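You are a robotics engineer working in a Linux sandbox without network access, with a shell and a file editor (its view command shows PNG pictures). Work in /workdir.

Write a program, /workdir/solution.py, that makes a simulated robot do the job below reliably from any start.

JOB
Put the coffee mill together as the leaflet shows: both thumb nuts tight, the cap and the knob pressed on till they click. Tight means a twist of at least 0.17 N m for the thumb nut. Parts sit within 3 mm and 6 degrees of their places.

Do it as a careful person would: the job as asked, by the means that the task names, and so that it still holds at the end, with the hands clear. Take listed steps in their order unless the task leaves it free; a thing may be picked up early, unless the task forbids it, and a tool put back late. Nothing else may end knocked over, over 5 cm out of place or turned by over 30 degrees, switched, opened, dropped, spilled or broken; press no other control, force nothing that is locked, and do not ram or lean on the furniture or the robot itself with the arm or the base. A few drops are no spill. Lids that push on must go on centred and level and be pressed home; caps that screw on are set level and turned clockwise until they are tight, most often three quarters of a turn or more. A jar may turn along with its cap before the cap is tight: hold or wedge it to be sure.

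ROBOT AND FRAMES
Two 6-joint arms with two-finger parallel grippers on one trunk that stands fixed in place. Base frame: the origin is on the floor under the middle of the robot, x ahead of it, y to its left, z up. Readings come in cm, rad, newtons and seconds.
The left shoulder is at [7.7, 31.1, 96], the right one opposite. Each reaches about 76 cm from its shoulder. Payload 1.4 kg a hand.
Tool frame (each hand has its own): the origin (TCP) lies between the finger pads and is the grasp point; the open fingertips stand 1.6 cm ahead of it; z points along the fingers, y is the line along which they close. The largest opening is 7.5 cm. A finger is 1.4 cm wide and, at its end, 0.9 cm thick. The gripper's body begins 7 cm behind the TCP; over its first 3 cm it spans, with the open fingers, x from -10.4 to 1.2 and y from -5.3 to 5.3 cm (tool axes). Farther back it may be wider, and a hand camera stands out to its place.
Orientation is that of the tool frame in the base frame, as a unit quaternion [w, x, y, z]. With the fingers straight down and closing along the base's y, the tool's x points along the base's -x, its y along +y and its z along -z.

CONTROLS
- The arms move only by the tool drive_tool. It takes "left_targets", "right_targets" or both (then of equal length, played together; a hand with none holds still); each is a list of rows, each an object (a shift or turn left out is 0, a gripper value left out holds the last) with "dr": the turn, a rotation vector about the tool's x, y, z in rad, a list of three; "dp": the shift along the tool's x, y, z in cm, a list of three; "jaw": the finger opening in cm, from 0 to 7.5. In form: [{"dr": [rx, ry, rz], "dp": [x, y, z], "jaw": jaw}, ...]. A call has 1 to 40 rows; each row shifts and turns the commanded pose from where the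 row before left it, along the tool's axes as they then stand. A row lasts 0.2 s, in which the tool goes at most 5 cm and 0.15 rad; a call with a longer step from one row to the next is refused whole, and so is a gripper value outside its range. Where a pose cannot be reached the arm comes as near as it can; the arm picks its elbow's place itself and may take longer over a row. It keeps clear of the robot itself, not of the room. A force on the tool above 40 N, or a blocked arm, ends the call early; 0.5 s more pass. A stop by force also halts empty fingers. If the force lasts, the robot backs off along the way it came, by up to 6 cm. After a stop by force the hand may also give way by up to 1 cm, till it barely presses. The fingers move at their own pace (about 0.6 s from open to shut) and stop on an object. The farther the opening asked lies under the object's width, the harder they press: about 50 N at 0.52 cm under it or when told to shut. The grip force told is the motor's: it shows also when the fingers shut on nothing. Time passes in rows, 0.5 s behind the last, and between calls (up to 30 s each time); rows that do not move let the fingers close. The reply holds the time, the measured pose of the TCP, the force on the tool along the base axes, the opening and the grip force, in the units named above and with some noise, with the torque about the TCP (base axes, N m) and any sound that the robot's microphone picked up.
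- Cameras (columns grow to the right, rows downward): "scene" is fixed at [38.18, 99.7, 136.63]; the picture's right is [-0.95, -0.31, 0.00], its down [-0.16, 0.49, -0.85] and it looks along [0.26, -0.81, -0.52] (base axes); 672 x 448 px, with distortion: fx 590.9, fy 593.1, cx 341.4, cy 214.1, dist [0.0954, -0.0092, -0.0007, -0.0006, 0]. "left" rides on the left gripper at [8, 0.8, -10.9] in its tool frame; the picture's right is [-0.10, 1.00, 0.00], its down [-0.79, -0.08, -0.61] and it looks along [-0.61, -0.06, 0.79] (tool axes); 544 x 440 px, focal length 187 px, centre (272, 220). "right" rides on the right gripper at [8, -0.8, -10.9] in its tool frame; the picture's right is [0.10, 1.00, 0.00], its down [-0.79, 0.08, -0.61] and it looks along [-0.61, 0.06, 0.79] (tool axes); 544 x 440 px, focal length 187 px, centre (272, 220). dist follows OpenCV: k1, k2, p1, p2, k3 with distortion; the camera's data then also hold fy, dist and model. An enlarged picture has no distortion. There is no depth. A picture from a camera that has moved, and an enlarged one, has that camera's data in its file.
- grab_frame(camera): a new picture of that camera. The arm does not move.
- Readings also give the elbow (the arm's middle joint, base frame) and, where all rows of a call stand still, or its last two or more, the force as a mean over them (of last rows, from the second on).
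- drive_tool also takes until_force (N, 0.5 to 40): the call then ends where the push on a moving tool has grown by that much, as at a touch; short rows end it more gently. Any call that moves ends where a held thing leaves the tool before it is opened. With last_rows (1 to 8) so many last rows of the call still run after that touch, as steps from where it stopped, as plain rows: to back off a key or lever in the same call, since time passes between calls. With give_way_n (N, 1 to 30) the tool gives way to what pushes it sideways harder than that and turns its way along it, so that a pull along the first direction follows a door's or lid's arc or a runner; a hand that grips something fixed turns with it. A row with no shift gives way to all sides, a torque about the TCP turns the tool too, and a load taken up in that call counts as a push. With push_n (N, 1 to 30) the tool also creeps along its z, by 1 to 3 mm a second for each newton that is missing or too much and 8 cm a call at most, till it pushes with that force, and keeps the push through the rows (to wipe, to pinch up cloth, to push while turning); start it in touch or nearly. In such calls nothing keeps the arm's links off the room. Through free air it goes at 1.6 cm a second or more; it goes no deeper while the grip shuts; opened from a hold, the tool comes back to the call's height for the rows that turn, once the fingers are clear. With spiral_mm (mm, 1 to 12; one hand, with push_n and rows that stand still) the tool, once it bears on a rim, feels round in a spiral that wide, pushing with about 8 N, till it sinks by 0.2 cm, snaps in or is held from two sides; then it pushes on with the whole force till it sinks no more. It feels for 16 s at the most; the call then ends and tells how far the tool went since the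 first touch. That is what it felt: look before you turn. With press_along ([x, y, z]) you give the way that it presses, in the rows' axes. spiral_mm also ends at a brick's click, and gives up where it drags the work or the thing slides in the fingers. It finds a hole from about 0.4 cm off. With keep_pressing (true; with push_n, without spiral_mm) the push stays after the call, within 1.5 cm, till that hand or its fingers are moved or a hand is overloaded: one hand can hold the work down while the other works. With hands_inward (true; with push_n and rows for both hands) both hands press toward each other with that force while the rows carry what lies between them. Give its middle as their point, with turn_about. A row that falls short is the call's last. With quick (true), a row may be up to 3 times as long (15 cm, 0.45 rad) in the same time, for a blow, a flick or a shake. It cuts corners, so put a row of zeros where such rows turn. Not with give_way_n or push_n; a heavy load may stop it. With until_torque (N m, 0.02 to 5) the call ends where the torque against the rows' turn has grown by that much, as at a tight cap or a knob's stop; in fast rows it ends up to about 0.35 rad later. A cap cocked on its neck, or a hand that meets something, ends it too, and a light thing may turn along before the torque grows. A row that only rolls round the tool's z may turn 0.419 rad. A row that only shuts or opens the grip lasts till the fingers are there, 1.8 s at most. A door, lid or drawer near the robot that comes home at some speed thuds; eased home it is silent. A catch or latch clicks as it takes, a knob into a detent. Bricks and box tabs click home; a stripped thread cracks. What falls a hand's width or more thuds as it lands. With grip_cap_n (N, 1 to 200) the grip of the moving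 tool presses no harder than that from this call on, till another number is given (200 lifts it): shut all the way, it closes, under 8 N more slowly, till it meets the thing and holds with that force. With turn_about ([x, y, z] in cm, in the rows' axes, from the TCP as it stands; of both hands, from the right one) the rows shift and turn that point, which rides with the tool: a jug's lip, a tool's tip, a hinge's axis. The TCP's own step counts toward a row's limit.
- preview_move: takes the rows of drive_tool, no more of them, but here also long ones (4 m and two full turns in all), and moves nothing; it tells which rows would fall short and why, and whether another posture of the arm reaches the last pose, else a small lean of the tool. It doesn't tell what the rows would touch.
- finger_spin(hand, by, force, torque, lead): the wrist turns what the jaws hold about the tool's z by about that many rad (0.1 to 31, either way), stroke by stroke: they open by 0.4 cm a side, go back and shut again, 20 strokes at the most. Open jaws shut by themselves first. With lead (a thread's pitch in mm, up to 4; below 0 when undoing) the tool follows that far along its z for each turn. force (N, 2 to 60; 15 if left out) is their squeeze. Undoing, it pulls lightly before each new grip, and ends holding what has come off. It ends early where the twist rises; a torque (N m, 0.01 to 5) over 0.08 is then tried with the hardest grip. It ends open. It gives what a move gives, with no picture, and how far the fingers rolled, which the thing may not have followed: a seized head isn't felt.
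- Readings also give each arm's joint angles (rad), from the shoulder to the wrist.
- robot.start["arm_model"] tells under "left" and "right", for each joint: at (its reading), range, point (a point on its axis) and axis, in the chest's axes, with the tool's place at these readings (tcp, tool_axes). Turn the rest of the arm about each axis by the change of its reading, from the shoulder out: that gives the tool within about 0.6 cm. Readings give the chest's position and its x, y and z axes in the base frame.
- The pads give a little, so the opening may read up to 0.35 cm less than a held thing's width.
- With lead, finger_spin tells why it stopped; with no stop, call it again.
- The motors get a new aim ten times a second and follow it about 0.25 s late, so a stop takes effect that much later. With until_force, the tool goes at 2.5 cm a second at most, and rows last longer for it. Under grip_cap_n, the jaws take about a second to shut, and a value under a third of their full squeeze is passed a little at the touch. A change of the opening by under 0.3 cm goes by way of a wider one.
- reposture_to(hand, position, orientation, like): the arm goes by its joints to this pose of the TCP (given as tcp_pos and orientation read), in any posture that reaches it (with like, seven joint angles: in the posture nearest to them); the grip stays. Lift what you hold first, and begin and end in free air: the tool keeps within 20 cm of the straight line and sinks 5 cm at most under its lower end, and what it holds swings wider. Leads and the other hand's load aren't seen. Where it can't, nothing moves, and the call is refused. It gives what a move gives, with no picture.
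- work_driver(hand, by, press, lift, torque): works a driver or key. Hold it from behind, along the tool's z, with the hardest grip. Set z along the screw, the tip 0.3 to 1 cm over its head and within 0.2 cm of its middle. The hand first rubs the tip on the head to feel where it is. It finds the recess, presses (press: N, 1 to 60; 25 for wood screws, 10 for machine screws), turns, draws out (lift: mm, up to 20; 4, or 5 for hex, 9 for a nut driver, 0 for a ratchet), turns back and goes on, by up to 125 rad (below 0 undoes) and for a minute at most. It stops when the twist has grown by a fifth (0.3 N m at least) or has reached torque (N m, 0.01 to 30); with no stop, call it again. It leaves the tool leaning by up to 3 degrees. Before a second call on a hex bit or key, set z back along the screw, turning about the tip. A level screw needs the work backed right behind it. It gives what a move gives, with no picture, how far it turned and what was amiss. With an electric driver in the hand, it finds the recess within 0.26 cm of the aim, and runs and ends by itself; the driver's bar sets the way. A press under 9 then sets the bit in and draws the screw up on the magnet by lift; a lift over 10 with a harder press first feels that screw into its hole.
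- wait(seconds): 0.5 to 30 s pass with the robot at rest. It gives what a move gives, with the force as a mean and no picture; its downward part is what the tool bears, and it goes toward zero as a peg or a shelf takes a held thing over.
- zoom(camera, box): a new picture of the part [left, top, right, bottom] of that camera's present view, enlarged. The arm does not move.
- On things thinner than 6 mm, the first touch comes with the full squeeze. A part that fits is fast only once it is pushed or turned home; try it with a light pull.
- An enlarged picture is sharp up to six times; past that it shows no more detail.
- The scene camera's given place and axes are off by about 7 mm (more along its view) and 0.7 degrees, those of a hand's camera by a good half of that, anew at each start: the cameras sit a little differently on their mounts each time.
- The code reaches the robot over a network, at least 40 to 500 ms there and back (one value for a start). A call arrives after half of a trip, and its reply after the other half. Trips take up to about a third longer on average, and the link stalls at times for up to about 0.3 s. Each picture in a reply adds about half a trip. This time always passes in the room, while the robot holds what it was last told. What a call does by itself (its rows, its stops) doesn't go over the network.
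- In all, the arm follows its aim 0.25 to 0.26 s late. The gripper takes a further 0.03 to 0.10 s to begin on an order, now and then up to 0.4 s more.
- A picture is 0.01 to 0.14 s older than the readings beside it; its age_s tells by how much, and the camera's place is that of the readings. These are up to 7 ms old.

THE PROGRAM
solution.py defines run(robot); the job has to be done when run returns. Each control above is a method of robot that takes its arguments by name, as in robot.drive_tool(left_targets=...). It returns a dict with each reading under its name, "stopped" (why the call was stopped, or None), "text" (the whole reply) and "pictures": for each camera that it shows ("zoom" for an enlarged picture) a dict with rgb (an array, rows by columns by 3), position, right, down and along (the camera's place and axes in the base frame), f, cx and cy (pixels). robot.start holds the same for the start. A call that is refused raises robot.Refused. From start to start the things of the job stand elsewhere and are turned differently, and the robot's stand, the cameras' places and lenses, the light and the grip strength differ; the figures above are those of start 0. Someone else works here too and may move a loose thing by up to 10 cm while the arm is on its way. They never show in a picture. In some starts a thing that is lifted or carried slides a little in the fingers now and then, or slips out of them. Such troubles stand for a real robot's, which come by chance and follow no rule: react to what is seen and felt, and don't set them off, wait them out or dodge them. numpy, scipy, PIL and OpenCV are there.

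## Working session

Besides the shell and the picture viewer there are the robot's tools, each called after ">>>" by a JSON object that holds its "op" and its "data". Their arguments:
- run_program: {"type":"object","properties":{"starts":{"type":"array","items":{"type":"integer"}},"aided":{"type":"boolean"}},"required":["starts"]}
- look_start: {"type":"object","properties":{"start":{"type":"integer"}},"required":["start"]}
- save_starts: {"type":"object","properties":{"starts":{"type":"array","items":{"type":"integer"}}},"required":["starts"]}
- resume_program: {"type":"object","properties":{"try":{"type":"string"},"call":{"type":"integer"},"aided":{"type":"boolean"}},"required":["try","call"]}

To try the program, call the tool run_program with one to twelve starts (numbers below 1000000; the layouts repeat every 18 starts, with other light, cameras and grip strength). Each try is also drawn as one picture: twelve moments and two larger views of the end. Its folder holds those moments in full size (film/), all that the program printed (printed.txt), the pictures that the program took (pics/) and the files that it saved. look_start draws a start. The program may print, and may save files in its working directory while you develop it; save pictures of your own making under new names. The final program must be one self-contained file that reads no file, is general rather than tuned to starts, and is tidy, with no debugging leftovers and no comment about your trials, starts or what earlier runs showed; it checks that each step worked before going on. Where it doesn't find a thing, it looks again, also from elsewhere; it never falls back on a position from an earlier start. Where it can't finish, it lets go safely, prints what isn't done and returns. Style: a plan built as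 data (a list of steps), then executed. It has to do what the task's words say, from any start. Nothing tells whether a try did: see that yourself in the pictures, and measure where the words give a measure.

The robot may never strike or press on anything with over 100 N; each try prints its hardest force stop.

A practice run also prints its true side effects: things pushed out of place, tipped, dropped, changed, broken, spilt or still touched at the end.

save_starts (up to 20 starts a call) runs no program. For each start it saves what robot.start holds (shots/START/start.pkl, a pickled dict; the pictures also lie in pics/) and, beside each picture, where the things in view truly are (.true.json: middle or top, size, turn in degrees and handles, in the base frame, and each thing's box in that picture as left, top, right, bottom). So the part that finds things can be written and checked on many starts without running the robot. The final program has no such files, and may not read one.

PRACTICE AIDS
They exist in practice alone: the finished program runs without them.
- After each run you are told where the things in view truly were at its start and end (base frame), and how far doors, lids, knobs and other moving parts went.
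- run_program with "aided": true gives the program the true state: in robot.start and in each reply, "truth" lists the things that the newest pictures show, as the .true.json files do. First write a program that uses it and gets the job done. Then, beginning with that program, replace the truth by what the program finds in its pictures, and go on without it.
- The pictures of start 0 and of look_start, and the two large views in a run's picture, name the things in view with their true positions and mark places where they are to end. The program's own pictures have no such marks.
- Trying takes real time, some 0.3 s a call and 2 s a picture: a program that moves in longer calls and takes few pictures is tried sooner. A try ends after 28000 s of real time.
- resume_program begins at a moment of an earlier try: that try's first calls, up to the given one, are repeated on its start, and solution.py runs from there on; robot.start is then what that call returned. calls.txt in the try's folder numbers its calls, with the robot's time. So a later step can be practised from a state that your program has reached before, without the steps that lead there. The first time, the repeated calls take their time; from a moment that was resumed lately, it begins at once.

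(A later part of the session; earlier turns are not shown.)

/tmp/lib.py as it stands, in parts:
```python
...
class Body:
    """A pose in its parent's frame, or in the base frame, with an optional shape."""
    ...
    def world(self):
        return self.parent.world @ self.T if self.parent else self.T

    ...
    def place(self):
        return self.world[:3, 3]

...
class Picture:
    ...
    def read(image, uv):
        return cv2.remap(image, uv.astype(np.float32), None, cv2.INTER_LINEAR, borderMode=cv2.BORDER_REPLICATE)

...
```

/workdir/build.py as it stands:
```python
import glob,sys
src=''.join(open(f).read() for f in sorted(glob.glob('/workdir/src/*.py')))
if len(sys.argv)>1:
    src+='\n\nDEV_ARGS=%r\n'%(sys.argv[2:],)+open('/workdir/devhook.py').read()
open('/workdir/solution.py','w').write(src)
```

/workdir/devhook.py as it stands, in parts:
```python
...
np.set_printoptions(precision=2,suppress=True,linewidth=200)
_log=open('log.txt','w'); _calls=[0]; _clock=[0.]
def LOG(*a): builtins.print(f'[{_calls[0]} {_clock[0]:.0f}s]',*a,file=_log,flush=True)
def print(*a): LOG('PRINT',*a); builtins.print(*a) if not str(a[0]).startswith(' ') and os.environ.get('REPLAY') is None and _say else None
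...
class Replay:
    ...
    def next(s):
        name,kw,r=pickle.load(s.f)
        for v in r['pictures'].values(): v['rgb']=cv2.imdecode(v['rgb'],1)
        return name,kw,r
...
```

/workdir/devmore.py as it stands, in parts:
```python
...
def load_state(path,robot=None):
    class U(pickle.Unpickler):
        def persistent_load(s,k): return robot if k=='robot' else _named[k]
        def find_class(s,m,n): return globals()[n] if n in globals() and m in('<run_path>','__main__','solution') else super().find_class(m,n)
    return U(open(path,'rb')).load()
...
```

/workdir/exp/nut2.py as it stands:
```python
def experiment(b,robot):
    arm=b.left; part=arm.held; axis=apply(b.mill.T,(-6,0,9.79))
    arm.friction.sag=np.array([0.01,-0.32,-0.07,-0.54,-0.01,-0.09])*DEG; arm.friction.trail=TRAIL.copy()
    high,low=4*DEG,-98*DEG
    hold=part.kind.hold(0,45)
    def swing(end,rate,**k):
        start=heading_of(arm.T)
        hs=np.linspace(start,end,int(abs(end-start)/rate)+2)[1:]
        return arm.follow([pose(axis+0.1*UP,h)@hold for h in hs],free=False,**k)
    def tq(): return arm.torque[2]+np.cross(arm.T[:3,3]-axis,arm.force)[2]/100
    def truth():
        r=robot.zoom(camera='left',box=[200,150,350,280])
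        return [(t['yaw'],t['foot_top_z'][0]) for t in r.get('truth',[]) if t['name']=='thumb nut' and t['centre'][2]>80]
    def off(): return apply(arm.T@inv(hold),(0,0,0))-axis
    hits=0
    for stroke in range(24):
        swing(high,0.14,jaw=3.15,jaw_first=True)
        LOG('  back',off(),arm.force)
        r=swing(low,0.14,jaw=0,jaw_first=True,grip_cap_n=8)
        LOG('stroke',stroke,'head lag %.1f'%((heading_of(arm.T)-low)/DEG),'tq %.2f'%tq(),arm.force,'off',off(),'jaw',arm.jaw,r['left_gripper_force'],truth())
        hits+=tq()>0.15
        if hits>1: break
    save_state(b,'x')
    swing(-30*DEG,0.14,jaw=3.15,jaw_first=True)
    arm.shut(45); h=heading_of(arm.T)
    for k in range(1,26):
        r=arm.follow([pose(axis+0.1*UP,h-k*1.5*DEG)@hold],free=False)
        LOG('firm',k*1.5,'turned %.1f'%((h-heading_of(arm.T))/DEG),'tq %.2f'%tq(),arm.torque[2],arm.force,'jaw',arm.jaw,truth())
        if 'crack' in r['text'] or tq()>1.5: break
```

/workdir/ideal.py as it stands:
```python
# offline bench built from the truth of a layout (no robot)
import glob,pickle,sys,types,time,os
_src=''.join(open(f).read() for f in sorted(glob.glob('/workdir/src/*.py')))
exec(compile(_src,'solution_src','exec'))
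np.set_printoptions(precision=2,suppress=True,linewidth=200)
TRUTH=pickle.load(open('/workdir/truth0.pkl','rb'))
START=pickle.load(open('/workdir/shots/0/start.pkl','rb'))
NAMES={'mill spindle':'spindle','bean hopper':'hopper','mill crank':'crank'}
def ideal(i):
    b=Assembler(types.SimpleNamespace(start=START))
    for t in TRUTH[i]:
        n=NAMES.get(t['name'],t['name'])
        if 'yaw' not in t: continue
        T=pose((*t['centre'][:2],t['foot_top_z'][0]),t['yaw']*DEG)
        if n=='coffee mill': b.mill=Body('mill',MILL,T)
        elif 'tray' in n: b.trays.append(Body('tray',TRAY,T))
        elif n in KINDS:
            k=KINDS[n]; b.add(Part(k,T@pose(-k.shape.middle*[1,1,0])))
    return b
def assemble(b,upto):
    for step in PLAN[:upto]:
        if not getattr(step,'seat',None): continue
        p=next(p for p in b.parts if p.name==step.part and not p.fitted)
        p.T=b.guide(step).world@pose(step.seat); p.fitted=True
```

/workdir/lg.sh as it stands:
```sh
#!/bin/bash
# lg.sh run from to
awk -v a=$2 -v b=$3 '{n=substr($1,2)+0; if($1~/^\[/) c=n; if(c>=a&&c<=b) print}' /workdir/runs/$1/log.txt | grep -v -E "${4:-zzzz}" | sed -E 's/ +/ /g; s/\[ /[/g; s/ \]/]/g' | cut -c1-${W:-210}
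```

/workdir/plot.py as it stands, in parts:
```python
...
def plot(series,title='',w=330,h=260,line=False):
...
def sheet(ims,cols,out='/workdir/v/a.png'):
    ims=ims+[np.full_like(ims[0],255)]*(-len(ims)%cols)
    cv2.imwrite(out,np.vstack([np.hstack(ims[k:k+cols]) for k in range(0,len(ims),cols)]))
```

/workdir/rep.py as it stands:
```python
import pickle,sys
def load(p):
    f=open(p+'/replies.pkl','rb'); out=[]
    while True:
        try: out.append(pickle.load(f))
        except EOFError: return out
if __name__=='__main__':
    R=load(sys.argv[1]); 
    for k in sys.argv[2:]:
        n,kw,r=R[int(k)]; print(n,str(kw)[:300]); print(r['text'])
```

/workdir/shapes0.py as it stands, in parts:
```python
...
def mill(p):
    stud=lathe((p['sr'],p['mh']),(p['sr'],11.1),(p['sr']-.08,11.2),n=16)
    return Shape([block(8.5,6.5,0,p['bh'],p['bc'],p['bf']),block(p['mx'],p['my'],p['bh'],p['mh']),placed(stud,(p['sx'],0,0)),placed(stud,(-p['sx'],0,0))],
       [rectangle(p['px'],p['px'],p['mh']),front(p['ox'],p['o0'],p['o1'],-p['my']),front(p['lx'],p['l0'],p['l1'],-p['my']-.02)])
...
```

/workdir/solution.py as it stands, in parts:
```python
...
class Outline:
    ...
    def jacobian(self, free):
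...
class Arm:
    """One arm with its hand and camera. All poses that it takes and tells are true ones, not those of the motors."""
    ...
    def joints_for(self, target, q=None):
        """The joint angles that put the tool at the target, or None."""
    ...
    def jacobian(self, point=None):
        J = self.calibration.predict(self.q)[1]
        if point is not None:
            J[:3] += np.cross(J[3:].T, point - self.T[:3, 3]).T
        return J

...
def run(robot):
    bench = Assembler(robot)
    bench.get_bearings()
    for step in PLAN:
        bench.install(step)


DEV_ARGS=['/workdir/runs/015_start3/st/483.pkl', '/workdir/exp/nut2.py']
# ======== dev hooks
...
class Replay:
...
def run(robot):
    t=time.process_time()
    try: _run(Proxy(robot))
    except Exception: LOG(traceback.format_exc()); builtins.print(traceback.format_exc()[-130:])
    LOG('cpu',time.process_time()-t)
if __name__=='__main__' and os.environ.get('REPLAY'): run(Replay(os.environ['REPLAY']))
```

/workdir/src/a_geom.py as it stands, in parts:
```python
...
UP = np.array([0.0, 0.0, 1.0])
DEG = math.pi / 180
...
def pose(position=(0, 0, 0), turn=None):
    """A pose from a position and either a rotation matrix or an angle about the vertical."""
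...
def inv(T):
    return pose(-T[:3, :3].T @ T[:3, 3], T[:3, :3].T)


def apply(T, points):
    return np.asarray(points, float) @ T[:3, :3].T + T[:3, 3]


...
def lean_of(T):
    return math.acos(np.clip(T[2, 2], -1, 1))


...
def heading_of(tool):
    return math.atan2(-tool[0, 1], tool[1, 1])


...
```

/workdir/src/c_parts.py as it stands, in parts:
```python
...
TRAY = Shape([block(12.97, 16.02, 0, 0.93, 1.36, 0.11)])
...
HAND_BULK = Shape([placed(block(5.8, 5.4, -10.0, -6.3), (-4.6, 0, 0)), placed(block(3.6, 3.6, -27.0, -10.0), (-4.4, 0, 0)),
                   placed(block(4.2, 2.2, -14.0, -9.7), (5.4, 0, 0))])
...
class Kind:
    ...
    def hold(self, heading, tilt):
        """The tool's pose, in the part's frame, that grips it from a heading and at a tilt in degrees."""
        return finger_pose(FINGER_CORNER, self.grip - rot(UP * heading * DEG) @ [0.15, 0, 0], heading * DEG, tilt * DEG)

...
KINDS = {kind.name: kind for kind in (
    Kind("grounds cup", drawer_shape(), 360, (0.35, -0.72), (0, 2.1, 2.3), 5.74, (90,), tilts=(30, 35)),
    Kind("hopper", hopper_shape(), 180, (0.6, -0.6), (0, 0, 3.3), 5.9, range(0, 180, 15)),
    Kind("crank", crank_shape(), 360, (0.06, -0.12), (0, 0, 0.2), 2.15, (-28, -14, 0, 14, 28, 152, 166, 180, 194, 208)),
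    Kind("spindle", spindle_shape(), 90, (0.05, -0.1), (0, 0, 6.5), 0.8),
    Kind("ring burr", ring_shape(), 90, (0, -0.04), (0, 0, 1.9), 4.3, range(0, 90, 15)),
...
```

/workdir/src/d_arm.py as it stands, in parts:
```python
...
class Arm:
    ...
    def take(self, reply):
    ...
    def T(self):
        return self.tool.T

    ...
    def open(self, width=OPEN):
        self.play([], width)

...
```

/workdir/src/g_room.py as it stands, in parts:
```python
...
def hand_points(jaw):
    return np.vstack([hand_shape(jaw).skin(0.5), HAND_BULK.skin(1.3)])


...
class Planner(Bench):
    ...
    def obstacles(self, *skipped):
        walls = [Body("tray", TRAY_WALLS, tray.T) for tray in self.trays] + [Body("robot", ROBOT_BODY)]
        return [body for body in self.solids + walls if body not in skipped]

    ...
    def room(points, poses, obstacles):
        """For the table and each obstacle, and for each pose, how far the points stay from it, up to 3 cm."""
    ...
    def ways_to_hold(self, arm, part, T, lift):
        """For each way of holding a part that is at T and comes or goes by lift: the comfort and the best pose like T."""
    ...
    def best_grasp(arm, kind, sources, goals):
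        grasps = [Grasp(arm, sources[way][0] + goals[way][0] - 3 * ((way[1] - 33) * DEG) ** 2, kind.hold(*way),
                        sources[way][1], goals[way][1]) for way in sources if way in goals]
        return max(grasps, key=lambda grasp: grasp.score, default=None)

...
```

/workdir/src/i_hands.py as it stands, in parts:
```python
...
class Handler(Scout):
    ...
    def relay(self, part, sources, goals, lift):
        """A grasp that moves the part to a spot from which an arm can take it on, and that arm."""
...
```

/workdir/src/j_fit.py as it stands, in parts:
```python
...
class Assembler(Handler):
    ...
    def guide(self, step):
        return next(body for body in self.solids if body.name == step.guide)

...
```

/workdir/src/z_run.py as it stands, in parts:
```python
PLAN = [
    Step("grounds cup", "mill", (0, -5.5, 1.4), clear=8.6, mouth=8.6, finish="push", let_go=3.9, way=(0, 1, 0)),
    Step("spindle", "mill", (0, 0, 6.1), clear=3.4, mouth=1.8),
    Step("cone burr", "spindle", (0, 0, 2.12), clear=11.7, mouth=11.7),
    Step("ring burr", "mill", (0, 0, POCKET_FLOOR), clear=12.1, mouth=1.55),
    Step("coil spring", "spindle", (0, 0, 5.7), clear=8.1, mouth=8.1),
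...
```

```bash
cd /workdir; W=200 ./lg.sh 016_start3 0 900 "play|settle|File|~~|\^\^" | cut -c1-190; W=200 ./lg.sh 016_start3 507 900 "File|~~|\^\^" | head -12
```

```text
[484 606s] back [0.08 0.33 0.23] [-3. 1.8 0.9]
[486 611s] stroke 0 head lag 0.3 tq 0.04 [-1.1 0.5 -0.2] off [0.07 -0.11 0.29] jaw 2.22 5.4 [(-121.0, 84.1)]
[487 615s] back [0.09 0.33 0.28] [-1. 1.5 -0.4]
[489 619s] stroke 1 head lag 0.3 tq 0.06 [-1.5 0.2 -0.1] off [-0.01 -0.08 0.33] jaw 2.22 4.0 [(149.0, 84.1)]
[490 623s] back [0.2 0.34 0.3] [-1.5 2.6 -1.]
[492 627s] stroke 2 head lag 0.1 tq 0.06 [-2.9 -0.7 -0.1] off [0.01 -0.17 0.34] jaw 2.21 4.6 [(59.0, 84.0)]
[493 631s] back [0.11 0.32 0.19] [-1.8 1.6 0.2]
[495 635s] stroke 3 head lag 0.1 tq 0.05 [-2.8 -0.7 -0.2] off [0.04 -0.05 0.23] jaw 2.19 5.5 [(-31.0, 84.0)]
[496 639s] back [0.07 0.33 0.21] [-2.5 1.7 0.1]
[498 644s] stroke 4 head lag 0.0 tq 0.04 [-3.1 -0.7 0.5] off [0.03 -0.12 0.24] jaw 2.2 4.0 [(-121.0, 84.0)]
[499 647s] back [0.16 0.3 0.36] [-1. 1.5 0.4]
[501 652s] stroke 5 head lag 0.2 tq 0.02 [-1.3 -0.3 0.5] off [-0.01 -0.3 0.45] jaw 2.21 6.9 [(149.0, 84.0)]
[502 656s] back [0.04 0.32 0.19] [-1.6 1.6 0.1]
[504 660s] stroke 6 head lag 0.2 tq 0.04 [-2.1 -0.9 -0.2] off [-0.01 -0.14 0.27] jaw 2.2 5.0 [(59.0, 83.9)]
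[505 664s] back [0.05 0.31 0.2] [-1.1 1.1 -0.9]
[507 668s] stroke 7 head lag 0.4 tq 0.06 [-3. 0.1 0.] off [0.02 0.06 0.24] jaw 2.2 5.0 [(-31.0, 83.9)]
[508 672s] back [0.14 0.28 0.25] [-2.6 2.3 0.]
[510 676s] stroke 8 head lag 0.6 tq 0.16 [-2.3 -1.3 -0.7] off [-0.05 -0.17 0.35] jaw 2.29 11.1 [(-109.0, 83.9)]
[511 680s] back [-0.01 0.37 0.25] [-3.1 1.7 0.3]
[512 685s] TEXT ['stopped in row 14 (left hand): the held thing left the tool; the commanded pose is now the measured one'] stopped in row 14 (left hand): the held thing left the tool; the c
[512 685s] Traceback (most recent call last):
 try: _run(Proxy(robot))
 t=time.process_time(); r=f(s,*a,**k); _last['cpu']=time.process_time()-t; after(s,r,*a,**k); return r
 raise Trouble(f"the {self.side} arm stopped: {reply['stopped'] or 'out of reach'}")
<run_path>.Trouble: the left arm stopped: stopped in row 14 (left hand): the held thing left the tool; the commanded pose is now the measured one

[512 685s] cpu 1.9876255820000002
[507 668s] stroke 7 head lag 0.4 tq 0.06 [-3. 0.1 0.] off [0.02 0.06 0.24] jaw 2.2 5.0 [(-31.0, 83.9)]
[508 672s] play left 13 at [51.56 15.47 85.95] lag [0.4 0.98 -0.83 1.08 -0.06 0.46] sag [0.01 -0.32 -0.07 -0.54 -0.01 -0.09] F [-2.6 2.3 0.] jaw 3.09
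[508 672s] back [0.14 0.28 0.25] [-2.6 2.3 0.]
[509 676s] play left 13 at [52.5 16.11 86.05] lag [-0.24 1.53 -1.54 1.45 0.14 -1.19] sag [0.01 -0.32 -0.07 -0.54 -0.01 -0.09] F [-2.3 -1.3 -0.7] jaw 2.29
[510 676s] stroke 8 head lag 0.6 tq 0.16 [-2.3 -1.3 -0.7] off [-0.05 -0.17 0.35] jaw 2.29 11.1 [(-109.0, 83.9)]
[511 680s] play left 13 at [51.4 15.56 85.95] lag [0.48 1.24 -1.08 0.89 0.09 0.58] sag [0.01 -0.32 -0.07 -0.54 -0.01 -0.09] F [-3.1 1.7 0.3] jaw 3.22
[511 680s] back [-0.01 0.37 0.25] [-3.1 1.7 0.3]
[512 685s] TEXT ['stopped in row 14 (left hand): the held thing left the tool; the commanded pose is now the measured one'] stopped in row 14 (left hand): the held thing left the tool; the commanded p
[512 685s] Traceback (most recent call last):
 try: _run(Proxy(robot))
 reply = self.play(aims, jaw, **options)
 t=time.process_time(); r=f(s,*a,**k); _last['cpu']=time.process_time()-t; after(s,r,*a,**k); return r
```

```bash
cd /workdir; python - <<'E'
s=open('exp/nut2.py').read()
a=s.index("    hits=0"); b=s.index("    swing(-30*DEG")
s=s[:a]+"    arm.take(robot.start); arm.aim=arm.q.copy()\n"+s[b:]
s=s.replace("range(1,26)","range(1,40)").replace("tq()>1.5","tq()>2.5")
open('exp/nut3.py','w').write(s)
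E
python build.py dev /workdir/runs/015_start3/st/483.pkl /workdir/exp/nut3.py; tail -2 runs/016_start3/calls.txt
```

```text
511 680.3 s drive_tool
512 684.6 s drive_tool
```

>>> {"op": "resume_program", "data": {"try": "016_start3", "call": 512, "aided": true}}

```text
start 3: the program ran to its end; ended at 730 s after 80 calls; force stops 0; side effects: mill nut1 is still touched; picture: runs/017_start3/film.png
truly, at the start (base frame, cm): coffee mill middle [53.0, 9.3, 79.6], turned -89.0 degrees; grounds cup middle [45.9, 43.7, 76.6], turned -85.0 degrees; mill spindle middle [65.4, 31.9, 81.4], turned -85.0 degrees; cone burr middle [55.9, 31.1, 76.3], turned -85.0 degrees; coil spring middle [57.1, 40.2, 75.7], turned -85.0 degrees; ring burr middle [46.0, 30.2, 76.0], turned -85.0 degrees; bean hopper middle [64.4, -13.8, 77.2], turned -87.0 degrees; hopper cover middle [54.2, -9.2, 75.5], turned -87.0 degrees; setting ring middle [44.9, -25.9, 75.1], turned -87.0 degrees; mill crank middle [44.5, -16.2, 76.8], turned -87.0 degrees; thumb nut middle [63.0, 47.3, 75.3], turned -85.0 degrees; thumb nut middle [63.6, 40.8, 75.3], turned -85.0 degrees; spindle cap middle [54.5, -16.7, 75.3], turned -87.0 degrees; crank knob middle [54.8, -23.7, 76.3], turned -87.0 degrees; crank tray middle [54.5, -16.2, 74.9], turned -87.0 degrees; duster middle [47.4, 62.4, 74.7]
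truly, at the end (base frame, cm): coffee mill middle [53.0, 9.2, 79.6], turned -89.0 degrees; grounds cup middle [50.4, 9.2, 77.5], turned -89.0 degrees; mill spindle middle [53.0, 9.2, 87.0], turned -86.0 degrees; ring burr middle [53.0, 9.2, 83.4], turned -89.0 degrees; bean hopper middle [53.1, 9.2, 86.2], turned -89.0 degrees; hopper cover middle [54.2, -9.2, 75.5], turned -87.0 degrees; setting ring middle [44.9, -25.9, 75.1], turned -87.0 degrees; mill crank middle [44.5, -16.2, 76.8], turned -87.0 degrees; thumb nut middle [63.0, 47.3, 75.3], turned -85.0 degrees; thumb nut middle [52.9, 15.2, 84.7], turned -133.0 degrees; crank knob middle [54.8, -23.7, 76.3], turned -87.0 degrees; burr tray middle [53.8, 37.9, 75.1], turned -85.0 degrees; crank tray middle [54.5, -16.2, 74.9], turned -87.0 degrees; mill leaflet middle [85.5, 40.8, 87.3], turned -98.0 degrees
```

```bash
cd /workdir; W=200 ./lg.sh 017_start3 0 900 "play|settle|File|~~|\^\^" | cut -c1-150
```

```text
[487 689s] firm 1.5 turned 1.5 tq 0.08 0.07 [0.6 -1.9 -4.3] jaw 2.24 [(-115.0, 83.9)]
[489 690s] firm 3.0 turned 2.7 tq 0.07 0.08 [1.9 -1.1 -4.6] jaw 2.24 [(-115.0, 83.9)]
[491 691s] firm 4.5 turned 5.0 tq 0.16 0.12 [-3.9 -1.8 0.8] jaw 2.24 [(-116.0, 83.9)]
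[493 692s] firm 6.0 turned 6.0 tq 0.04 0.03 [-0.2 -1.2 -0.9] jaw 2.24 [(-115.0, 83.9)]
[495 693s] firm 7.5 turned 7.9 tq -0.02 -0.02 [1.3 -2.1 -2.] jaw 2.24 [(-115.0, 83.9)]
[497 694s] firm 9.0 turned 9.4 tq -0.09 -0.08 [3.7 -3.2 -5.9] jaw 2.24 [(-115.0, 83.9)]
[499 695s] firm 10.5 turned 10.7 tq -0.01 -0.03 [-3.6 1.4 0.4] jaw 2.17 [(-115.0, 83.9)]
[501 696s] firm 12.0 turned 12.5 tq 0.03 0.01 [-0.9 -1.1 0.1] jaw 2.17 [(-115.0, 83.9)]
[503 697s] firm 13.5 turned 13.5 tq 0.12 0.1 [-2.6 1.1 1.2] jaw 2.17 [(-115.0, 83.9)]
[505 698s] firm 15.0 turned 14.6 tq 0.18 0.16 [-1. -1.7 0.2] jaw 2.11 [(-115.0, 83.9)]
[507 699s] firm 16.5 turned 16.3 tq 0.23 0.2 [-2.6 -1.1 -0.2] jaw 2.11 [(-116.0, 83.9)]
[509 700s] firm 18.0 turned 16.9 tq 0.17 0.14 [-2.7 0.2 0.8] jaw 2.11 [(-117.0, 83.9)]
[511 702s] firm 19.5 turned 19.1 tq 0.23 0.2 [-2.9 -0.9 0.8] jaw 2.11 [(-118.0, 83.9)]
[513 703s] firm 21.0 turned 20.3 tq 0.39 0.37 [-1.7 -1.3 0.5] jaw 2.11 [(-119.0, 83.9)]
[515 704s] firm 22.5 turned 21.5 tq 0.35 0.34 [0.3 -3. 0.1] jaw 2.11 [(-120.0, 83.9)]
[517 705s] firm 24.0 turned 23.3 tq 0.33 0.29 [-2.7 -2. -0.2] jaw 2.11 [(-122.0, 83.9)]
[519 706s] firm 25.5 turned 24.7 tq 0.31 0.28 [-2.5 0.1 -0.2] jaw 2.11 [(-123.0, 83.9)]
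[521 707s] firm 27.0 turned 25.8 tq 0.34 0.32 [-1.9 -0.1 0.7] jaw 2.11 [(-124.0, 83.9)]
[523 708s] firm 28.5 turned 27.6 tq 0.28 0.26 [-2.1 -0.5 0.8] jaw 2.11 [(-125.0, 83.9)]
[525 709s] firm 30.0 turned 29.1 tq 0.25 0.24 [-0.6 -1.3 0.5] jaw 2.11 [(-127.0, 83.9)]
[527 710s] firm 31.5 turned 30.3 tq 0.61 0.56 [-4.1 -2. 0.3] jaw 2.11 [(-128.0, 83.9)]
[529 711s] firm 33.0 turned 31.7 tq 0.34 0.32 [-1. -2.8 -0.4] jaw 2.11 [(-129.0, 83.9)]
[531 712s] firm 34.5 turned 33.0 tq 0.38 0.35 [-1.8 -3.1 0.7] jaw 2.11 [(-130.0, 83.9)]
[533 713s] firm 36.0 turned 34.5 tq 0.41 0.38 [-2.1 -2.6 0.1] jaw 2.11 [(-130.0, 83.9)]
[535 714s] firm 37.5 turned 36.2 tq 0.44 0.41 [-2.6 -1.9 -0.2] jaw 2.2 [(-130.0, 83.9)]
[537 715s] firm 39.0 turned 38.1 tq 0.59 0.53 [-4.4 -2.1 1.1] jaw 2.2 [(-131.0, 83.9)]
[539 716s] firm 40.5 turned 39.6 tq 0.29 0.27 [-0.9 -2.8 -0.9] jaw 2.2 [(-131.0, 83.9)]
[541 717s] firm 42.0 turned 41.5 tq 0.54 0.49 [-3.8 -2.2 -0.4] jaw 2.2 [(-131.0, 83.9)]
[543 718s] firm 43.5 turned 42.3 tq 0.31 0.3 [-0.2 -1.9 -0.3] jaw 2.2 [(-131.0, 83.9)]
[545 719s] firm 45.0 turned 44.3 tq 0.41 0.37 [-2.9 -1.6 -0.9] jaw 2.2 [(-132.0, 83.9)]
[547 721s] firm 46.5 turned 45.4 tq 0.29 0.28 [-1.2 0.5 1.3] jaw 2.2 [(-132.0, 83.9)]
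[549 722s] firm 48.0 turned 47.6 tq 0.29 0.25 [-2.8 -1.7 -0.3] jaw 2.28 [(-132.0, 83.9)]
[551 723s] firm 49.5 turned 48.7 tq 0.31 0.27 [-3.3 -0.2 1.2] jaw 2.28 [(-132.0, 83.9)]
[553 724s] firm 51.0 turned 50.3 tq 0.22 0.2 [-1.5 -2.1 -0.7] jaw 2.28 [(-132.0, 83.9)]
[555 725s] firm 52.5 turned 52.1 tq 0.21 0.19 [-1.7 -2.3 0.4] jaw 2.28 [(-132.0, 83.9)]
[557 726s] firm 54.0 turned 53.5 tq 0.38 0.33 [-3.9 -1.1 0.4] jaw 2.28 [(-132.0, 83.9)]
[559 727s] firm 55.5 turned 55.4 tq 0.28 0.24 [-3.3 -1. 0.4] jaw 2.28 [(-133.0, 83.9)]
[561 728s] firm 57.0 turned 56.9 tq 0.22 0.19 [-2.5 0. 0.1] jaw 2.28 [(-133.0, 83.9)]
[563 729s] firm 58.5 turned 58.4 tq 0.21 0.17 [-3.1 -1.4 -0.7] jaw 2.28 [(-133.0, 83.9)]
[563 729s] cpu 2.221476874
```

```bash
cd /workdir
python - <<'E'
s=open('ideal.py').read()
s=s.replace("    return b\ndef assemble","""    if len(b.trays)<2:
        cap=next(p for p in b.parts if p.name=='spindle cap'); T=cap.T@pose((-0.5,0,-0.5)); b.trays.append(Body('tray',TRAY,T))
    b.trays.sort(key=lambda t:-t.place[1])
    return b
def assemble""")
open('ideal.py','w').write(s)
E
cat > t2.py <<'E'
from ideal import *
for i in range(int(sys.argv[1]),18,2):
    out=[]
    for n,step in enumerate(PLAN):
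        if n<5: continue
        b=ideal(i); assemble(b,n)
        part=next((p for p in b.parts if p.name==step.part and not p.fitted),None)
        if part is None: continue
        kind=part.kind; guide=b.guide(step); way=b.mill.T[:3,:3]@step.way
        last=guide.world@pose(step.seat); wo=-way*(step.clear+2); lift=2*UP
        S={a:b.ways_to_hold(a,part,part.T,lift) for a in b.arms}; Gs={a:b.ways_to_hold(a,part,last,wo) for a in b.arms}
        gs=[g for a in b.arms if (g:=b.best_grasp(a,kind,S[a],Gs[a]))]
        if gs:
            g=max(gs,key=lambda g:g.score); out.append(f"{step.part[-5:]}:{g.arm.side[0]}{180-lean_of(g.hold)/DEG:.0f}/{heading_of(g.goal@g.hold)/DEG:.0f}({g.score:.1f})")
        else:
            try: f,s=b.relay(part,S,Gs,lift); out.append(f"{step.part[-5:]}:RELAY {f.arm.side[0]}>{s.side[0]}")
            except Trouble: out.append(f"{step.part[-5:]}:NONE "+str([len(S[a]) for a in b.arms]+[len(Gs[a]) for a in b.arms]))
    print(i,' '.join(out),flush=True)
E
export OMP_NUM_THREADS=1; time (python t2.py 0 > /tmp/a.txt & python t2.py 1 > /tmp/b.txt; wait); cat /tmp/a.txt /tmp/b.txt | sort -n
```

```text
0 opper:r50/61(1.7) b nut:l35/-59(1.4) b nut:l45/31(0.7) cover:l40/-29(2.2)  ring:r45/46(-0.1) crank:l30/-61(1.4) e cap:r50/46(1.1)  knob:r40/31(2.6)
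1 opper:NONE [0, 33, 38, 0] b nut:l35/-53(1.4) b nut:l45/37(0.7) cover:l35/-23(2.3)  ring:RELAY r>l crank:l35/-55(1.4) e cap:l50/-23(1.1)  knob:r50/37(2.4)
2 opper:r50/50(1.4) b nut:l35/-70(1.2) b nut:l40/35(1.0) cover:l35/-25(2.3)  ring:l45/-25(-0.1) crank:l40/-72(1.2) e cap:l45/-40(1.2)  knob:r40/35(2.6)
3 opper:r50/16(2.0) b nut:l35/-59(2.0) b nut:l45/31(1.3) cover:l40/-29(2.2)  ring:r45/46(-1.0) crank:l35/-61(1.4) e cap:r45/46(0.2)  knob:r40/31(2.7)
4 opper:r50/24(2.4) b nut:l30/-66(1.5) b nut:l25/-66(0.5) cover:l30/-21(2.3)  ring:l45/-21(0.1) crank:l30/-53(1.5) e cap:l40/-21(1.4)  knob:r40/39(2.6)
5 opper:l50/-34(2.4) b nut:l35/-64(2.0) b nut:l45/26(1.4) cover:l30/-19(2.3)  ring:l40/-19(-0.7) crank:l35/-66(1.3) e cap:l35/-34(0.5)  knob:r40/41(2.6)
6 opper:r50/33(1.9) b nut:l40/-72(1.1) b nut:l40/18(1.1) cover:r45/33(2.1)  ring:r45/33(0.1) crank:r45/35(1.1) e cap:r45/33(1.2)  knob:r35/33(2.7)
7 opper:r50/35(2.0) b nut:l35/-70(1.3) b nut:l45/20(0.8) cover:l50/-25(2.0)  ring:r50/35(-0.1) crank:l40/-72(1.2) e cap:r50/35(1.1)
8 opper:r45/22(2.5) b nut:l35/-68(2.0) b nut:l45/22(1.3) cover:r40/37(2.2)  ring:r40/37(-0.8) crank:l40/-70(1.3) e cap:r40/37(0.4)  knob:r35/37(2.7)
9 opper:r50/22(2.2) b nut:l30/-68(1.5) b nut:l25/-68(0.6) cover:l35/-23(2.3)  ring:r45/37(-0.1) crank:l30/-55(1.4) e cap:l45/-23(1.2)  knob:r40/37(2.6)
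10 opper:r50/27(1.4) b nut:l35/-48(2.1) b nut:l20/-48(1.4) cover:l35/-18(2.2)  ring:l45/-18(-1.1) crank:l30/-50(1.4) e cap:l45/-18(0.3)  knob:r45/42(2.6)
11 opper:NONE [0, 45, 49, 0] b nut:l35/-63(1.3) b nut:l40/42(0.9) cover:l35/-18(2.3)  ring:r50/42(-0.5) crank:l35/-65(1.3) e cap:l50/-33(1.1)  knob:r45/42(2.6)
12 opper:l50/-12(1.6) b nut:l30/-57(1.6) b nut:l25/-57(0.7) cover:l30/-12(2.3)  ring:l35/-12(0.4) crank:l30/-44(1.4) e cap:l40/-12(1.4)  knob:r50/33(2.4)
13 opper:r50/60(1.2) b nut:l35/-60(1.4) b nut:l45/30(0.7) cover:l35/-15(2.3)  ring:l45/-15(-0.1) crank:l30/-62(1.3) e cap:l45/-30(1.2)  knob:r45/45(2.6)
14 opper:r50/14(2.2) b nut:l35/-61(1.4) b nut:l45/29(0.7) cover:r45/44(2.1)  ring:r45/44(0.1) crank:r45/61(1.1) e cap:r45/44(1.2)  knob:r40/29(2.7)
15 opper:r45/25(2.5) b nut:l30/-65(1.6) b nut:l50/25(0.4) cover:r40/40(2.2)  ring:r40/40(0.3) crank:l40/-52(1.5) e cap:r40/55(1.2)  knob:r40/25(2.6)
16 opper:r45/14(2.5) b nut:l30/-76(1.5) b nut:l50/14(0.5) cover:r40/29(2.2)  ring:r40/29(0.3) crank:l40/-63(1.4) e cap:r40/44(1.3)  knob:r35/29(2.7)
17 opper:l45/-19(2.6) b nut:l35/-49(1.4) b nut:l20/-49(0.8) cover:l30/-19(2.3)  ring:l35/-19(0.4) crank:l30/-51(1.4) e cap:l30/-19(1.4)  knob:l45/-19(2.6)
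real	6m34.149s
user	10m18.446s
sys	0m4.396s
```

```bash
cd /workdir; cat > t3.py <<'E'
from ideal import *
import rep
DEV_ARGS=[]; exec(open('devhook.py').read().replace("open('log.txt','w')","open('/tmp/log.txt','w')"))
b=load_state('runs/014_start3/st/321.pkl'); R=rep.load('runs/014_start3')
arm=b.left; arm.take(R[330][2]); part=next(p for p in b.parts if p.name=='thumb nut' and not p.fitted)
part.parent=arm.tool; part.T=inv(part.kind.hold(0,40)); arm.held=part
goal=pose(apply(b.mill.T,(6,0,13.2)),30.3*DEG)@part.kind.hold(0,40)
obs=b.obstacles(part)+[b.right.fingers,Body('hand',HAND_BULK,b.right.T)]
builtins.print([(o.name,round(r,2)) for o,r in zip(obs,b.room(hand_points(2.3),[goal],obs)[:,0])],b.right.T[:3,3],goal[:3,3])
E
python t3.py
```

```text
Traceback (most recent call last):
  File "/workdir/t3.py", line 5, in <module>
    arm=b.left; arm.take(R[330][2]); part=next(p for p in b.parts if p.name=='thumb nut' and not p.fitted)
                ~~~~~~~~^^^^^^^^^^^
  File "solution_src", line 731, in take
KeyError: 'left_joint angles'
```

```bash
cd /workdir; sed -i 's/R\[330\]/R[329]/' t3.py; python t3.py
```

```text
[('mill', np.float64(2.57)), ('grounds cup', np.float64(3.0)), ('spindle', np.float64(3.0)), ('ring burr', np.float64(3.0)), ('cone burr', np.float64(3.0)), ('thumb nut', np.float64(3.0)), ('coil spring', np.float64(3.0)), ('hopper', np.float64(1.45)), ('crank', np.float64(3.0)), ('hopper cover', np.float64(3.0)), ('setting ring', np.float64(3.0)), ('crank knob', np.float64(3.0)), ('spindle cap', np.float64(3.0)), ('stand', np.float64(3.0)), ('stand', np.float64(3.0)), ('tray', np.float64(3.0)), ('tray', np.float64(3.0)), ('robot', np.float64(3.0)), ('right fingers', np.float64(0.55)), ('hand', np.float64(-1.4))] [ 42.99 -10.02  97.43] [52.09  2.84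 89.18]
```

```bash
cd /workdir; grep -n -E "feed|CHECK|STEP" runs/014_start3/log.txt runs/014_start14/log.txt runs/013_start3/log.txt | cut -c1-150 | sed -E 's/ +/ /g; s/runs\///; s/log.txt:[0-9]+//' | grep -A4 -E "STEP (cone|coil)" | grep -v "^--"
```

```text
014_start3/:[114 158s] === STEP cone burr
014_start3/:[137 189s] feed 10.12 [-0.13 0.02 18.39 0.09 -0.03 0.95]
014_start3/:[146 204s] feed -0.03 [-0.11 0.14 8.24 -0.12 -0.54 0.85]
014_start3/:[156 209s] CHECK cone burr 0.77 [-0.02 0.04 8.31 0.24 0.32 1.11]
014_start3/:[156 209s] === STEP ring burr
014_start3/:[196 253s] === STEP coil spring
014_start3/:[224 287s] feed 6.52 [-0.05 -0.03 18.34 0.08 -0.15 63.15]
014_start3/:[230 296s] feed 0.04 [ 0.11 0.18 11.87 -0.16 -0.71 63.07]
014_start3/:[240 302s] CHECK coil spring 0.64 [ 0.01 0.1 11.94 1.05 -0.69 63.11]
014_start3/:[240 302s] === STEP hopper
014_start14/:[126 172s] === STEP cone burr
014_start14/:[153 205s] feed 10.07 [-0.02 -0.05 18.35 0.05 0.12 0.41]
014_start14/:[157 211s] feed 4.39 [-0.1 0.18 12.67 0.05 0.09 0.81]
014_start14/:[167 217s] CHECK cone burr 0.15 [-0.38 0.17 12.23 3.57 6.16 1.04]
014_start14/:[167 217s] === STEP ring burr
014_start14/:[203 256s] === STEP coil spring
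014_start14/:[228 285s] feed 6.66 [ 0.01 0.13 18.47 1.24 1.7 40.43]
014_start14/:[228 285s] feed 6.66 [ 0.01 0.13 18.47 1.24 1.7 40.43]
014_start14/:[238 291s] CHECK coil spring 0.14 [ 0. 0.36 18.52 -1.59 -4.46 39.92]
014_start14/:[238 291s] === STEP hopper
013_start3/:[120 175s] === STEP cone burr
013_start3/:[141 202s] feed 10.35 [ 0.12 -0. 18.62 0.15 -0.07 0.03]
013_start3/:[149 215s] feed -0.12 [ 0.27 0.01 8.15 0. -0.26 -0.14]
013_start3/:[158 219s] CHECK cone burr 0.75 [-0.01 0.08 8.36 -2.01 2.29 -2.21]
013_start3/:[158 219s] === STEP ring burr
013_start3/:[206 268s] === STEP coil spring
013_start3/:[232 299s] feed 6.48 [ 0.09 0.09 18.33 0.34 -0.05 57.85]
013_start3/:[234 303s] feed 4.59 [ 0.09 0.44 16.46 -0.06 -1.28 57.46]
013_start3/:[243 307s] CHECK coil spring 0.23 [ 0.02 0.34 15.83 0.2 0.35 56.91]
013_start3/:[243 307s] === STEP hopper
```

```bash
cd /workdir; W=180 ./lg.sh 014_start14 150 158 "learn"; echo; W=180 ./lg.sh 014_start14 221 229 "learn"; echo;  W=180 ./lg.sh 013_start3 229 235 "learn"
```

```text
[150 202s] play left 1 at [52.6 8.74 98.41] lag [-0.14 0.82 0.21 0.49 -0.17 0.65] sag [-0.11 -0.11 -0.31 -0.32 0.01 -0.28] F [0.5 -0.8 0.4] jaw 1.6
[150 202s] settle True 2 [-0.05 -0.03 0.04 -0.36 -0.23 -0.]
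[151 203s] play left 1 at [52.59 8.63 97.49] lag [-0.2 0.78 0.3 0.41 -0.13 0.82] sag [-0.11 -0.11 -0.31 -0.32 0.01 -0.28] F [-1. -0.4 -1.3] jaw 1.6
[151 203s] settle True 1 [0.04 0.06 -0.03 -0.65 -1.25 -0.07]
[152 204s] play left 3 at [52.49 8.7 96.73] lag [-0.29 -0.55 0.64 -0.65 -0.44 -0.18] sag [-0.11 -0.11 -0.31 -0.32 0.01 -0.28] F [0.8 -1.5 0.7] jaw 1.6
[153 205s] play left 1 at [52.45 8.74 96.42] lag [-0.21 0.79 0.27 -0.43 -0.22 0.6] sag [-0.11 -0.11 -0.31 -0.32 0.01 -0.28] F [-0.7 0.3 0.] jaw 1.6
[153 205s] feed 10.07 [-0.02 -0.05 18.35 0.05 0.12 0.41]
[154 206s] play left 5 at [52.56 8.66 94.91] lag [0.15 0.84 0.25 -0.07 0.35 0.38] sag [-0.11 -0.11 -0.31 -0.32 0.01 -0.28] F [0.2 -0.3 -0.4] jaw 1.6
[155 208s] play left 5 at [52.69 8.84 93.59] lag [-0.13 0.69 0.98 -0.73 0.21 0.29] sag [-0.11 -0.11 -0.31 -0.32 0.01 -0.28] F [0.4 0. 0.3] jaw 1.6
[156 210s] play left 5 at [52.52 8.68 92.08] lag [0.23 0.66 0.72 -0.68 -0.13 0.21] sag [-0.11 -0.11 -0.31 -0.32 0.01 -0.28] F [-0.2 -0.2 0.2] jaw 1.6
[157 211s] play left 5 at [52.69 8.81 90.73] lag [-0.12 0.5 1.37 -1.23 0.38 0.14] sag [-0.11 -0.11 -0.31 -0.32 0.01 -0.28] F [0.8 -0.7 0.6] jaw 1.6
[157 211s] feed 4.39 [-0.1 0.18 12.67 0.05 0.09 0.81]

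[221 279s] sight {'mill': [0.73], 'coil spring': [0.63, 0.61, 0.38], 'spindle': [0.69, 0.68, 0.53]} inhand [0.31 -0.03 -0.07 0.27 -0.04 0.15] part [-0.43 0.23 22.64 0.24 0.15 41.35
[222 281s] play left 1 at [52.91 9.21 97.97] lag [0.3 0.86 0.01 0.09 -0.29 -0.01] sag [0.04 0.87 -0.99 0.69 0.01 0.26] F [0.6 0.3 1.] jaw 1.57
[222 281s] settle True 1 [-0.08 0. -0.32 -0.11 -0.17 -0.31]
[223 283s] play left 3 at [52.98 9.19 96.75] lag [-0.17 -1.33 1.77 -1.22 -0.47 -0.69] sag [0.04 0.87 -0.99 0.69 0.01 0.26] F [0.8 -0.1 0.8] jaw 1.57
[226 283s] sight {'mill': [0.74, 0.45], 'coil spring': [0.72, 0.58, 0.52], 'spindle': [0.7, 0.69, 0.6]} inhand [0.23 0.01 -0.08 1.51 -1.5 -0.07] part [-0.1 0.44 20.83 2.12 -0.12 41
[227 284s] play left 1 at [52.74 8.98 95.9] lag [-0.31 -2.16 2.01 -1.6 -0.29 -0.29] sag [0.08 0.61 -0.7 0.44 -0.03 0.15] F [1.3 -1.1 0.6] jaw 1.57
[227 284s] settle False 1 [0.04 0.1 0.54 -0.65 -1.25 0.65]
[228 285s] play left 1 at [52.94 9.07 94.58] lag [-0.27 -0.08 1.38 -0.6 0.25 -0.29] sag [0.08 0.61 -0.7 0.44 -0.03 0.15] F [-2.5 0.9 -0.5] jaw 1.57
[228 285s] settle False 1 [-0.13 -0.01 0.87 -1.24 -1.93 0.4]
[228 285s] feed 6.66 [0.01 0.13 18.47 1.24 1.7 40.43]
[228 285s] feed 6.66 [0.01 0.13 18.47 1.24 1.7 40.43]

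[229 296s] play left 1 at [52.2 9.45 95.82] lag [0.23 -1.15 0.39 -0.3 -0.29 0.3] sag [-0.13 -0.16 0.05 -0.16 0.09 0.05] F [0.6 0.1 -0.4] jaw 1.58
[230 297s] play left 1 at [52.17 9.35 96.36] lag [0.16 -0.94 0.41 -0.28 -0.39 -0.44] sag [-0.13 -0.16 0.05 -0.16 0.09 0.05] F [3.7 0. 0.1] jaw 1.58
[230 297s] settle True 4 [-0.01 0.06 -0.17 0.62 0.52 -0.15]
[231 298s] play left 1 at [52.19 9.39 95.64] lag [0.18 1.37 -0.06 0.16 -0.28 -0.49] sag [-0.13 -0.16 0.05 -0.16 0.09 0.05] F [-2.2 0.8 -0.3] jaw 1.58
[231 298s] settle False 1 [-0.01 0.01 -0.44 0.25 0.05 0.31]
[232 299s] play left 4 at [52.3 9.39 94.28] lag [0.05 0.47 0.85 -0.54 -0.13 -0.11] sag [-0.13 -0.16 0.05 -0.16 0.09 0.05] F [-1.1 -0.2 0.1] jaw 1.58
[232 299s] feed 6.48 [0.09 0.09 18.33 0.34 -0.05 57.85]
[233 301s] play left 5 at [52.32 9.42 92.84] lag [-0.08 0.31 0.89 -0.6 -0.39 -0.45] sag [-0.13 -0.16 0.05 -0.16 0.09 0.05] F [0.2 -0.1 0.7] jaw 1.58
[234 303s] play left 5 at [52.6 9.42 92.39] lag [0.16 1.27 1.84 -1.15 -0.48 -0.15] sag [-0.13 -0.16 0.05 -0.16 0.09 0.05] F [0.2 1. 6.1] jaw 1.58
[234 303s] feed 4.59 [0.09 0.44 16.46 -0.06 -1.28 57.46]
```

```bash
cd /workdir; W=170 ./lg.sh 014_start14 186 222 "learn|route|sight|examine|inspect|settle" | cut -c1-160
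```

```text
[186 245s] play left 4 at [52.58 8.8 87.64] lag [0.29 0.81 0.39 -0.36 0.29 0.29] sag [-0.11 -0.74 -0.39 -1.63 0.2 -0.14] F [-0.3 -0.2 -0.1] jaw 4.1
[190 247s] play left 1 at [52.53 8.73 87.47] lag [0.35 0.7 0.39 -0.36 -0.09 -0.14] sag [-0.11 -0.71 -0.45 -1.57 0.16 -0.22] F [0.9 -0.8 -1.5] jaw 4.1
[191 248s] play left 1 at [52.55 8.68 86.52] lag [0.29 0.74 0.38 -0.44 -0.22 0.47] sag [-0.11 -0.71 -0.45 -1.57 0.16 -0.22] F [0.1 0.8 -1.5] jaw 4.1
[192 249s] play left 3 at [52.54 8.72 85.56] lag [0.27 0.58 1.02 -1.07 0.45 0.27] sag [-0.11 -0.71 -0.45 -1.57 0.16 -0.22] F [-0.8 0.3 0.4] jaw 4.1
[192 249s] feed 0.04 [-0.03 0.03 7.94 -0.08 0.29 0.17]
[193 250s] play left 2 at [52.6 8.8 85.5] lag [0.28 1.16 1.18 -1.58 0.23 -0.28] sag [-0.11 -0.71 -0.45 -1.57 0.16 -0.22] F [-4.8 1.3 6.5] jaw 4.1
[193 250s] feed -0.02 [-0.13 0.11 7.88 0.22 -0.04 0.1]
[197 252s] play left 1 at [52.52 8.75 85.56] lag [0.1 0.03 0.03 -0.1 0. -0.12] sag [-0.11 -0.71 -0.45 -1.57 0.16 -0.22] F [-2.5 -0.9 0.5] jaw 4.1
[198 253s] play left 0 at [52.75 8.62 85.75] lag [0.09 0.05 0. 0.68 0.01 -0.12] sag [-0.11 -0.71 -0.45 -1.57 0.16 -0.22] F [-0.1 0.1 0.] jaw 5.73
[199 255s] play left 3 at [52.44 8.77 87.77] lag [0.35 -0.33 1.06 1.73 0.36 0.51] sag [-0.11 -0.71 -0.45 -1.57 0.16 -0.22] F [1.1 -0.3 0.4] jaw 5.73
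[200 256s] play left 2 at [50.91 9.33 90.98] lag [0.23 -0.28 0.6 1.09 0.06 0.52] sag [-0.07 -0.36 -0.07 -0.68 0.14 -0.17] F [0.6 0. -0.7] jaw 7.48
[203 256s] CHECK ring burr 0.7 [-0.02 0.01 7.98 0.32 0.27 1.33]
[203 256s] STATE coil spring 203
[203 256s] === STEP coil spring
[204 260s] play left 14 at [39.59 32.13 100.07] lag [-0.21 0.84 -1.09 1.12 -0.34 -0.23] sag [-0.1 -0.13 -0.06 -0.44 0.01 -0.14] F [0.5 -0.4 -0.4] jaw 7.48
[207 260s] find coil spring [58.59 36.54 74.52] cpu 0.5
[207 260s] pick coil spring left score 0.96 tilt 35 heads [0. -49.7]
[208 267s] play left 11 at [55.29 36.54 82.07] lag [-0.11 1.22 -0.5 -1.02 -0.23 -0.45] sag [-0.05 -0.07 -0.31 -0.18 0.03 -0.05] F [-1.8 -0.3 -0.8] jaw 7.48
[211 269s] play left 3 at [57.5 36.38 78.51] lag [0.19 1.04 -0.98 0.23 -0.2 -0.05] sag [0.05 0.22 -0.27 -0.39 0.09 -0.05] F [-0.1 0.2 0.7] jaw 4.32
[212 270s] play left 4 at [58.29 36.53 76.65] lag [0.25 0.52 -0.27 -0.07 0.11 0.56] sag [0.01 0.35 -0.41 -0.13 0.09 -0.05] F [-2.3 0.3 0.5] jaw 4.32
[213 271s] play left 1 at [58.24 36.35 76.6] lag [0.23 0.56 -0.33 0.6 -0.47 0.18] sag [-0. 0.28 -0.32 -0.13 0.01 -0.01] F [-2.3 0. 0.4] jaw 4.32
[214 273s] play left 0 at [58.2 36.22 76.55] lag [0.18 0.54 -0.35 0.51 -0.29 0.12] sag [-0. 0.28 -0.32 -0.13 0.01 -0.01] F [-1. 0.4 -0.4] jaw 1.57
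[215 274s] play left 3 at [58.19 36.28 78.38] lag [-0.13 -0.93 -0.74 0.92 -0.16 0.18] sag [-0. 0.28 -0.32 -0.13 0.01 -0.01] F [-1.1 -0.1 -0.1] jaw 1.57
[217 279s] play left 18 at [53.21 9.35 99.02] lag [0.15 1.16 -1. 1.28 -0.36 -0.07] sag [0.13 0.12 -0.43 0.14 0.01 -0.01] F [0.5 0.5 -0.8] jaw 1.57
[222 281s] play left 1 at [52.91 9.21 97.97] lag [0.3 0.86 0.01 0.09 -0.29 -0.01] sag [0.04 0.87 -0.99 0.69 0.01 0.26] F [0.6 0.3 1.] jaw 1.57
```

```bash
cd /workdir; cat > t4.py <<'E'
import sys,os,pickle
run_=sys.argv[1]; os.makedirs('/tmp/rp_'+run_,exist_ok=True); os.chdir('/tmp/rp_'+run_)
os.environ['REPLAY']=f'/workdir/runs/{run_}/replies.pkl'
src=open(f'/workdir/runs/{run_}/solution.py').read().replace("if __name__=='__main__' and os.environ.get('REPLAY'): run(Replay(os.environ['REPLAY']))","")
exec(src)
DATA=[]
_f=Arm.follow
def ff(s,poses,jaw=None,free=True,*a,**k):
    q0=s.q.copy(); qs=[]; q=s.q
    for T in poses: q=s.joints_for(T,q); qs.append(q)
    aim0=s.aim.copy()
    r=_f(s,poses,jaw,free,*a,**k)
    DATA.append(dict(side=s.side,free=free,q0=q0,aim0=aim0,qs=np.array(qs),q=s.q.copy(),aim=s.aim.copy(),J=s.jacobian(),held=s.held and s.held.name,com=s.held and apply(s.held.world,s.held.shape.middle)-s.T[:3,3],F=np.r_[s.force,s.torque],call=_calls[0],sag=s.friction.sag.copy(),trail=s.friction.trail.copy()))
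    return r
Arm.follow=ff
try: run(Replay(os.environ['REPLAY']))
except SystemExit as e: builtins.print(e)
pickle.dump(DATA,open(f'/workdir/fr_{run_}.pkl','wb')); builtins.print(len(DATA))
E
export OMP_NUM_THREADS=1; (python t4.py 014_start3; python t4.py 012_start3) 2>&1 | tail -5 & (python t4.py 014_start14;  python t4.py 013_start3) 2>&1 | tail -5; wait
```

```text
 line 12, in ff
    r=_f(s,poses,jaw,free,*a,**k)
TypeError: Arm.follow() takes from 2 to 3 positional arguments but 4 were given

0
  File "<string>", line 1279, in route
Trouble: the left hand finds no free way

101
88
```

```bash
cd /workdir; cat > t5.py <<'E'
from ideal import *
from plot import *
D=[]
for k,r in enumerate(('014_start3','014_start14','013_start3')):
    try: d=pickle.load(open(f'fr_{r}.pkl','rb'))
    except Exception as e: print(e); continue
    print(r,len(d))
    for e in d:
        e['run']=k
        qs=np.vstack([e['q0'],e['qs']]); run=np.zeros(6)
        for j in range(6):   # length of last monotone run
            x=qs[:,j]; dx=np.diff(x); s=np.sign(dx[-1]); n=len(dx)-1
            while n>0 and np.sign(dx[n-1])==s: n-=1
            run[j]=x[-1]-x[n]
        e['run_len']=run; D.append(e)
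D=[e for e in D if e['free'] and e['side']=='left']
ims=[]
for j in range(6):
    ims.append(plot([(np.array([np.arcsinh(e['run_len'][j]/DEG/0.5) for e in D if sel(e)]),np.array([(e['aim']-e['q'])[j]/DEG for e in D if sel(e)])) for sel in (lambda e:not e['held'] and e['run']==0,lambda e:not e['held'] and e['run']==1,lambda e:e['held'] in('ring burr','hopper'),lambda e:e['held'] not in(None,'ring burr','hopper'))],f'j{j}'))
sheet(ims,3)
# weights
for name in KINDS:
    E=[e for e in D if e['held']==name]
    if E: print(name,len(E),np.mean([e['F'][2] for e in E]).round(2))
print(np.mean([e['F'][2] for e in D if not e['held']]))
E
python t5.py; cat plot.py | head -20
```

```text
014_start3 108
014_start14 101
013_start3 88
grounds cup 9 -0.6
spindle 12 -0.77
ring burr 13 -2.18
cone burr 9 -0.11
thumb nut 9 -0.17
coil spring 9 0.1
0.08796296296296295
import cv2,numpy as np
COL=[(0,0,220),(220,80,0),(0,150,0),(160,0,160),(0,150,200),(80,80,80),(150,150,0)]
def plot(series,title='',w=330,h=260,line=False):
    im=np.full((h,w,3),255,np.uint8)
    X=np.concatenate([np.ravel(s[0]) for s in series]); Y=np.concatenate([np.ravel(s[1]) for s in series])
    x0,x1,y0,y1=X.min(),X.max()+1e-9,Y.min(),Y.max()+1e-9
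    f=lambda x,y:(int(40+(x-x0)/(x1-x0)*(w-50)),int(h-20-(y-y0)/(y1-y0)*(h-45)))
    def ticks(a,b):
        s=10**np.floor(np.log10((b-a)/3)); s*=[1,2,5][int(np.searchsorted([6,14],(b-a)/s))]; return np.arange(np.ceil(a/s),np.floor(b/s)+1)*s
    for t in ticks(x0,x1): cv2.line(im,f(t,y0),f(t,y1),(220,)*3); cv2.putText(im,'%g'%round(t,6),(f(t,y0)[0]-8,h-5),0,.35,(0,0,0))
    for t in ticks(y0,y1): cv2.line(im,f(x0,t),f(x1,t),(220,)*3); cv2.putText(im,'%g'%round(t,6),(2,f(x0,t)[1]+3),0,.35,(0,0,0))
    for k,(x,y) in enumerate(series):
        P=[f(a,b) for a,b in zip(x,y)]
        for p in P: cv2.circle(im,p,2,COL[k%7],-1)
        if line: cv2.polylines(im,[np.array(P)],False,COL[k%7],1,cv2.LINE_AA)
    cv2.putText(im,title,(45,14),0,.45,(0,0,0),1,cv2.LINE_AA)
    return im
def sheet(ims,cols,out='/workdir/v/a.png'):
    ims=ims+[np.full_like(ims[0],255)]*(-len(ims)%cols)
    cv2.imwrite(out,np.vstack([np.hstack(ims[k:k+cols]) for k in range(0,len(ims),cols)]))
```

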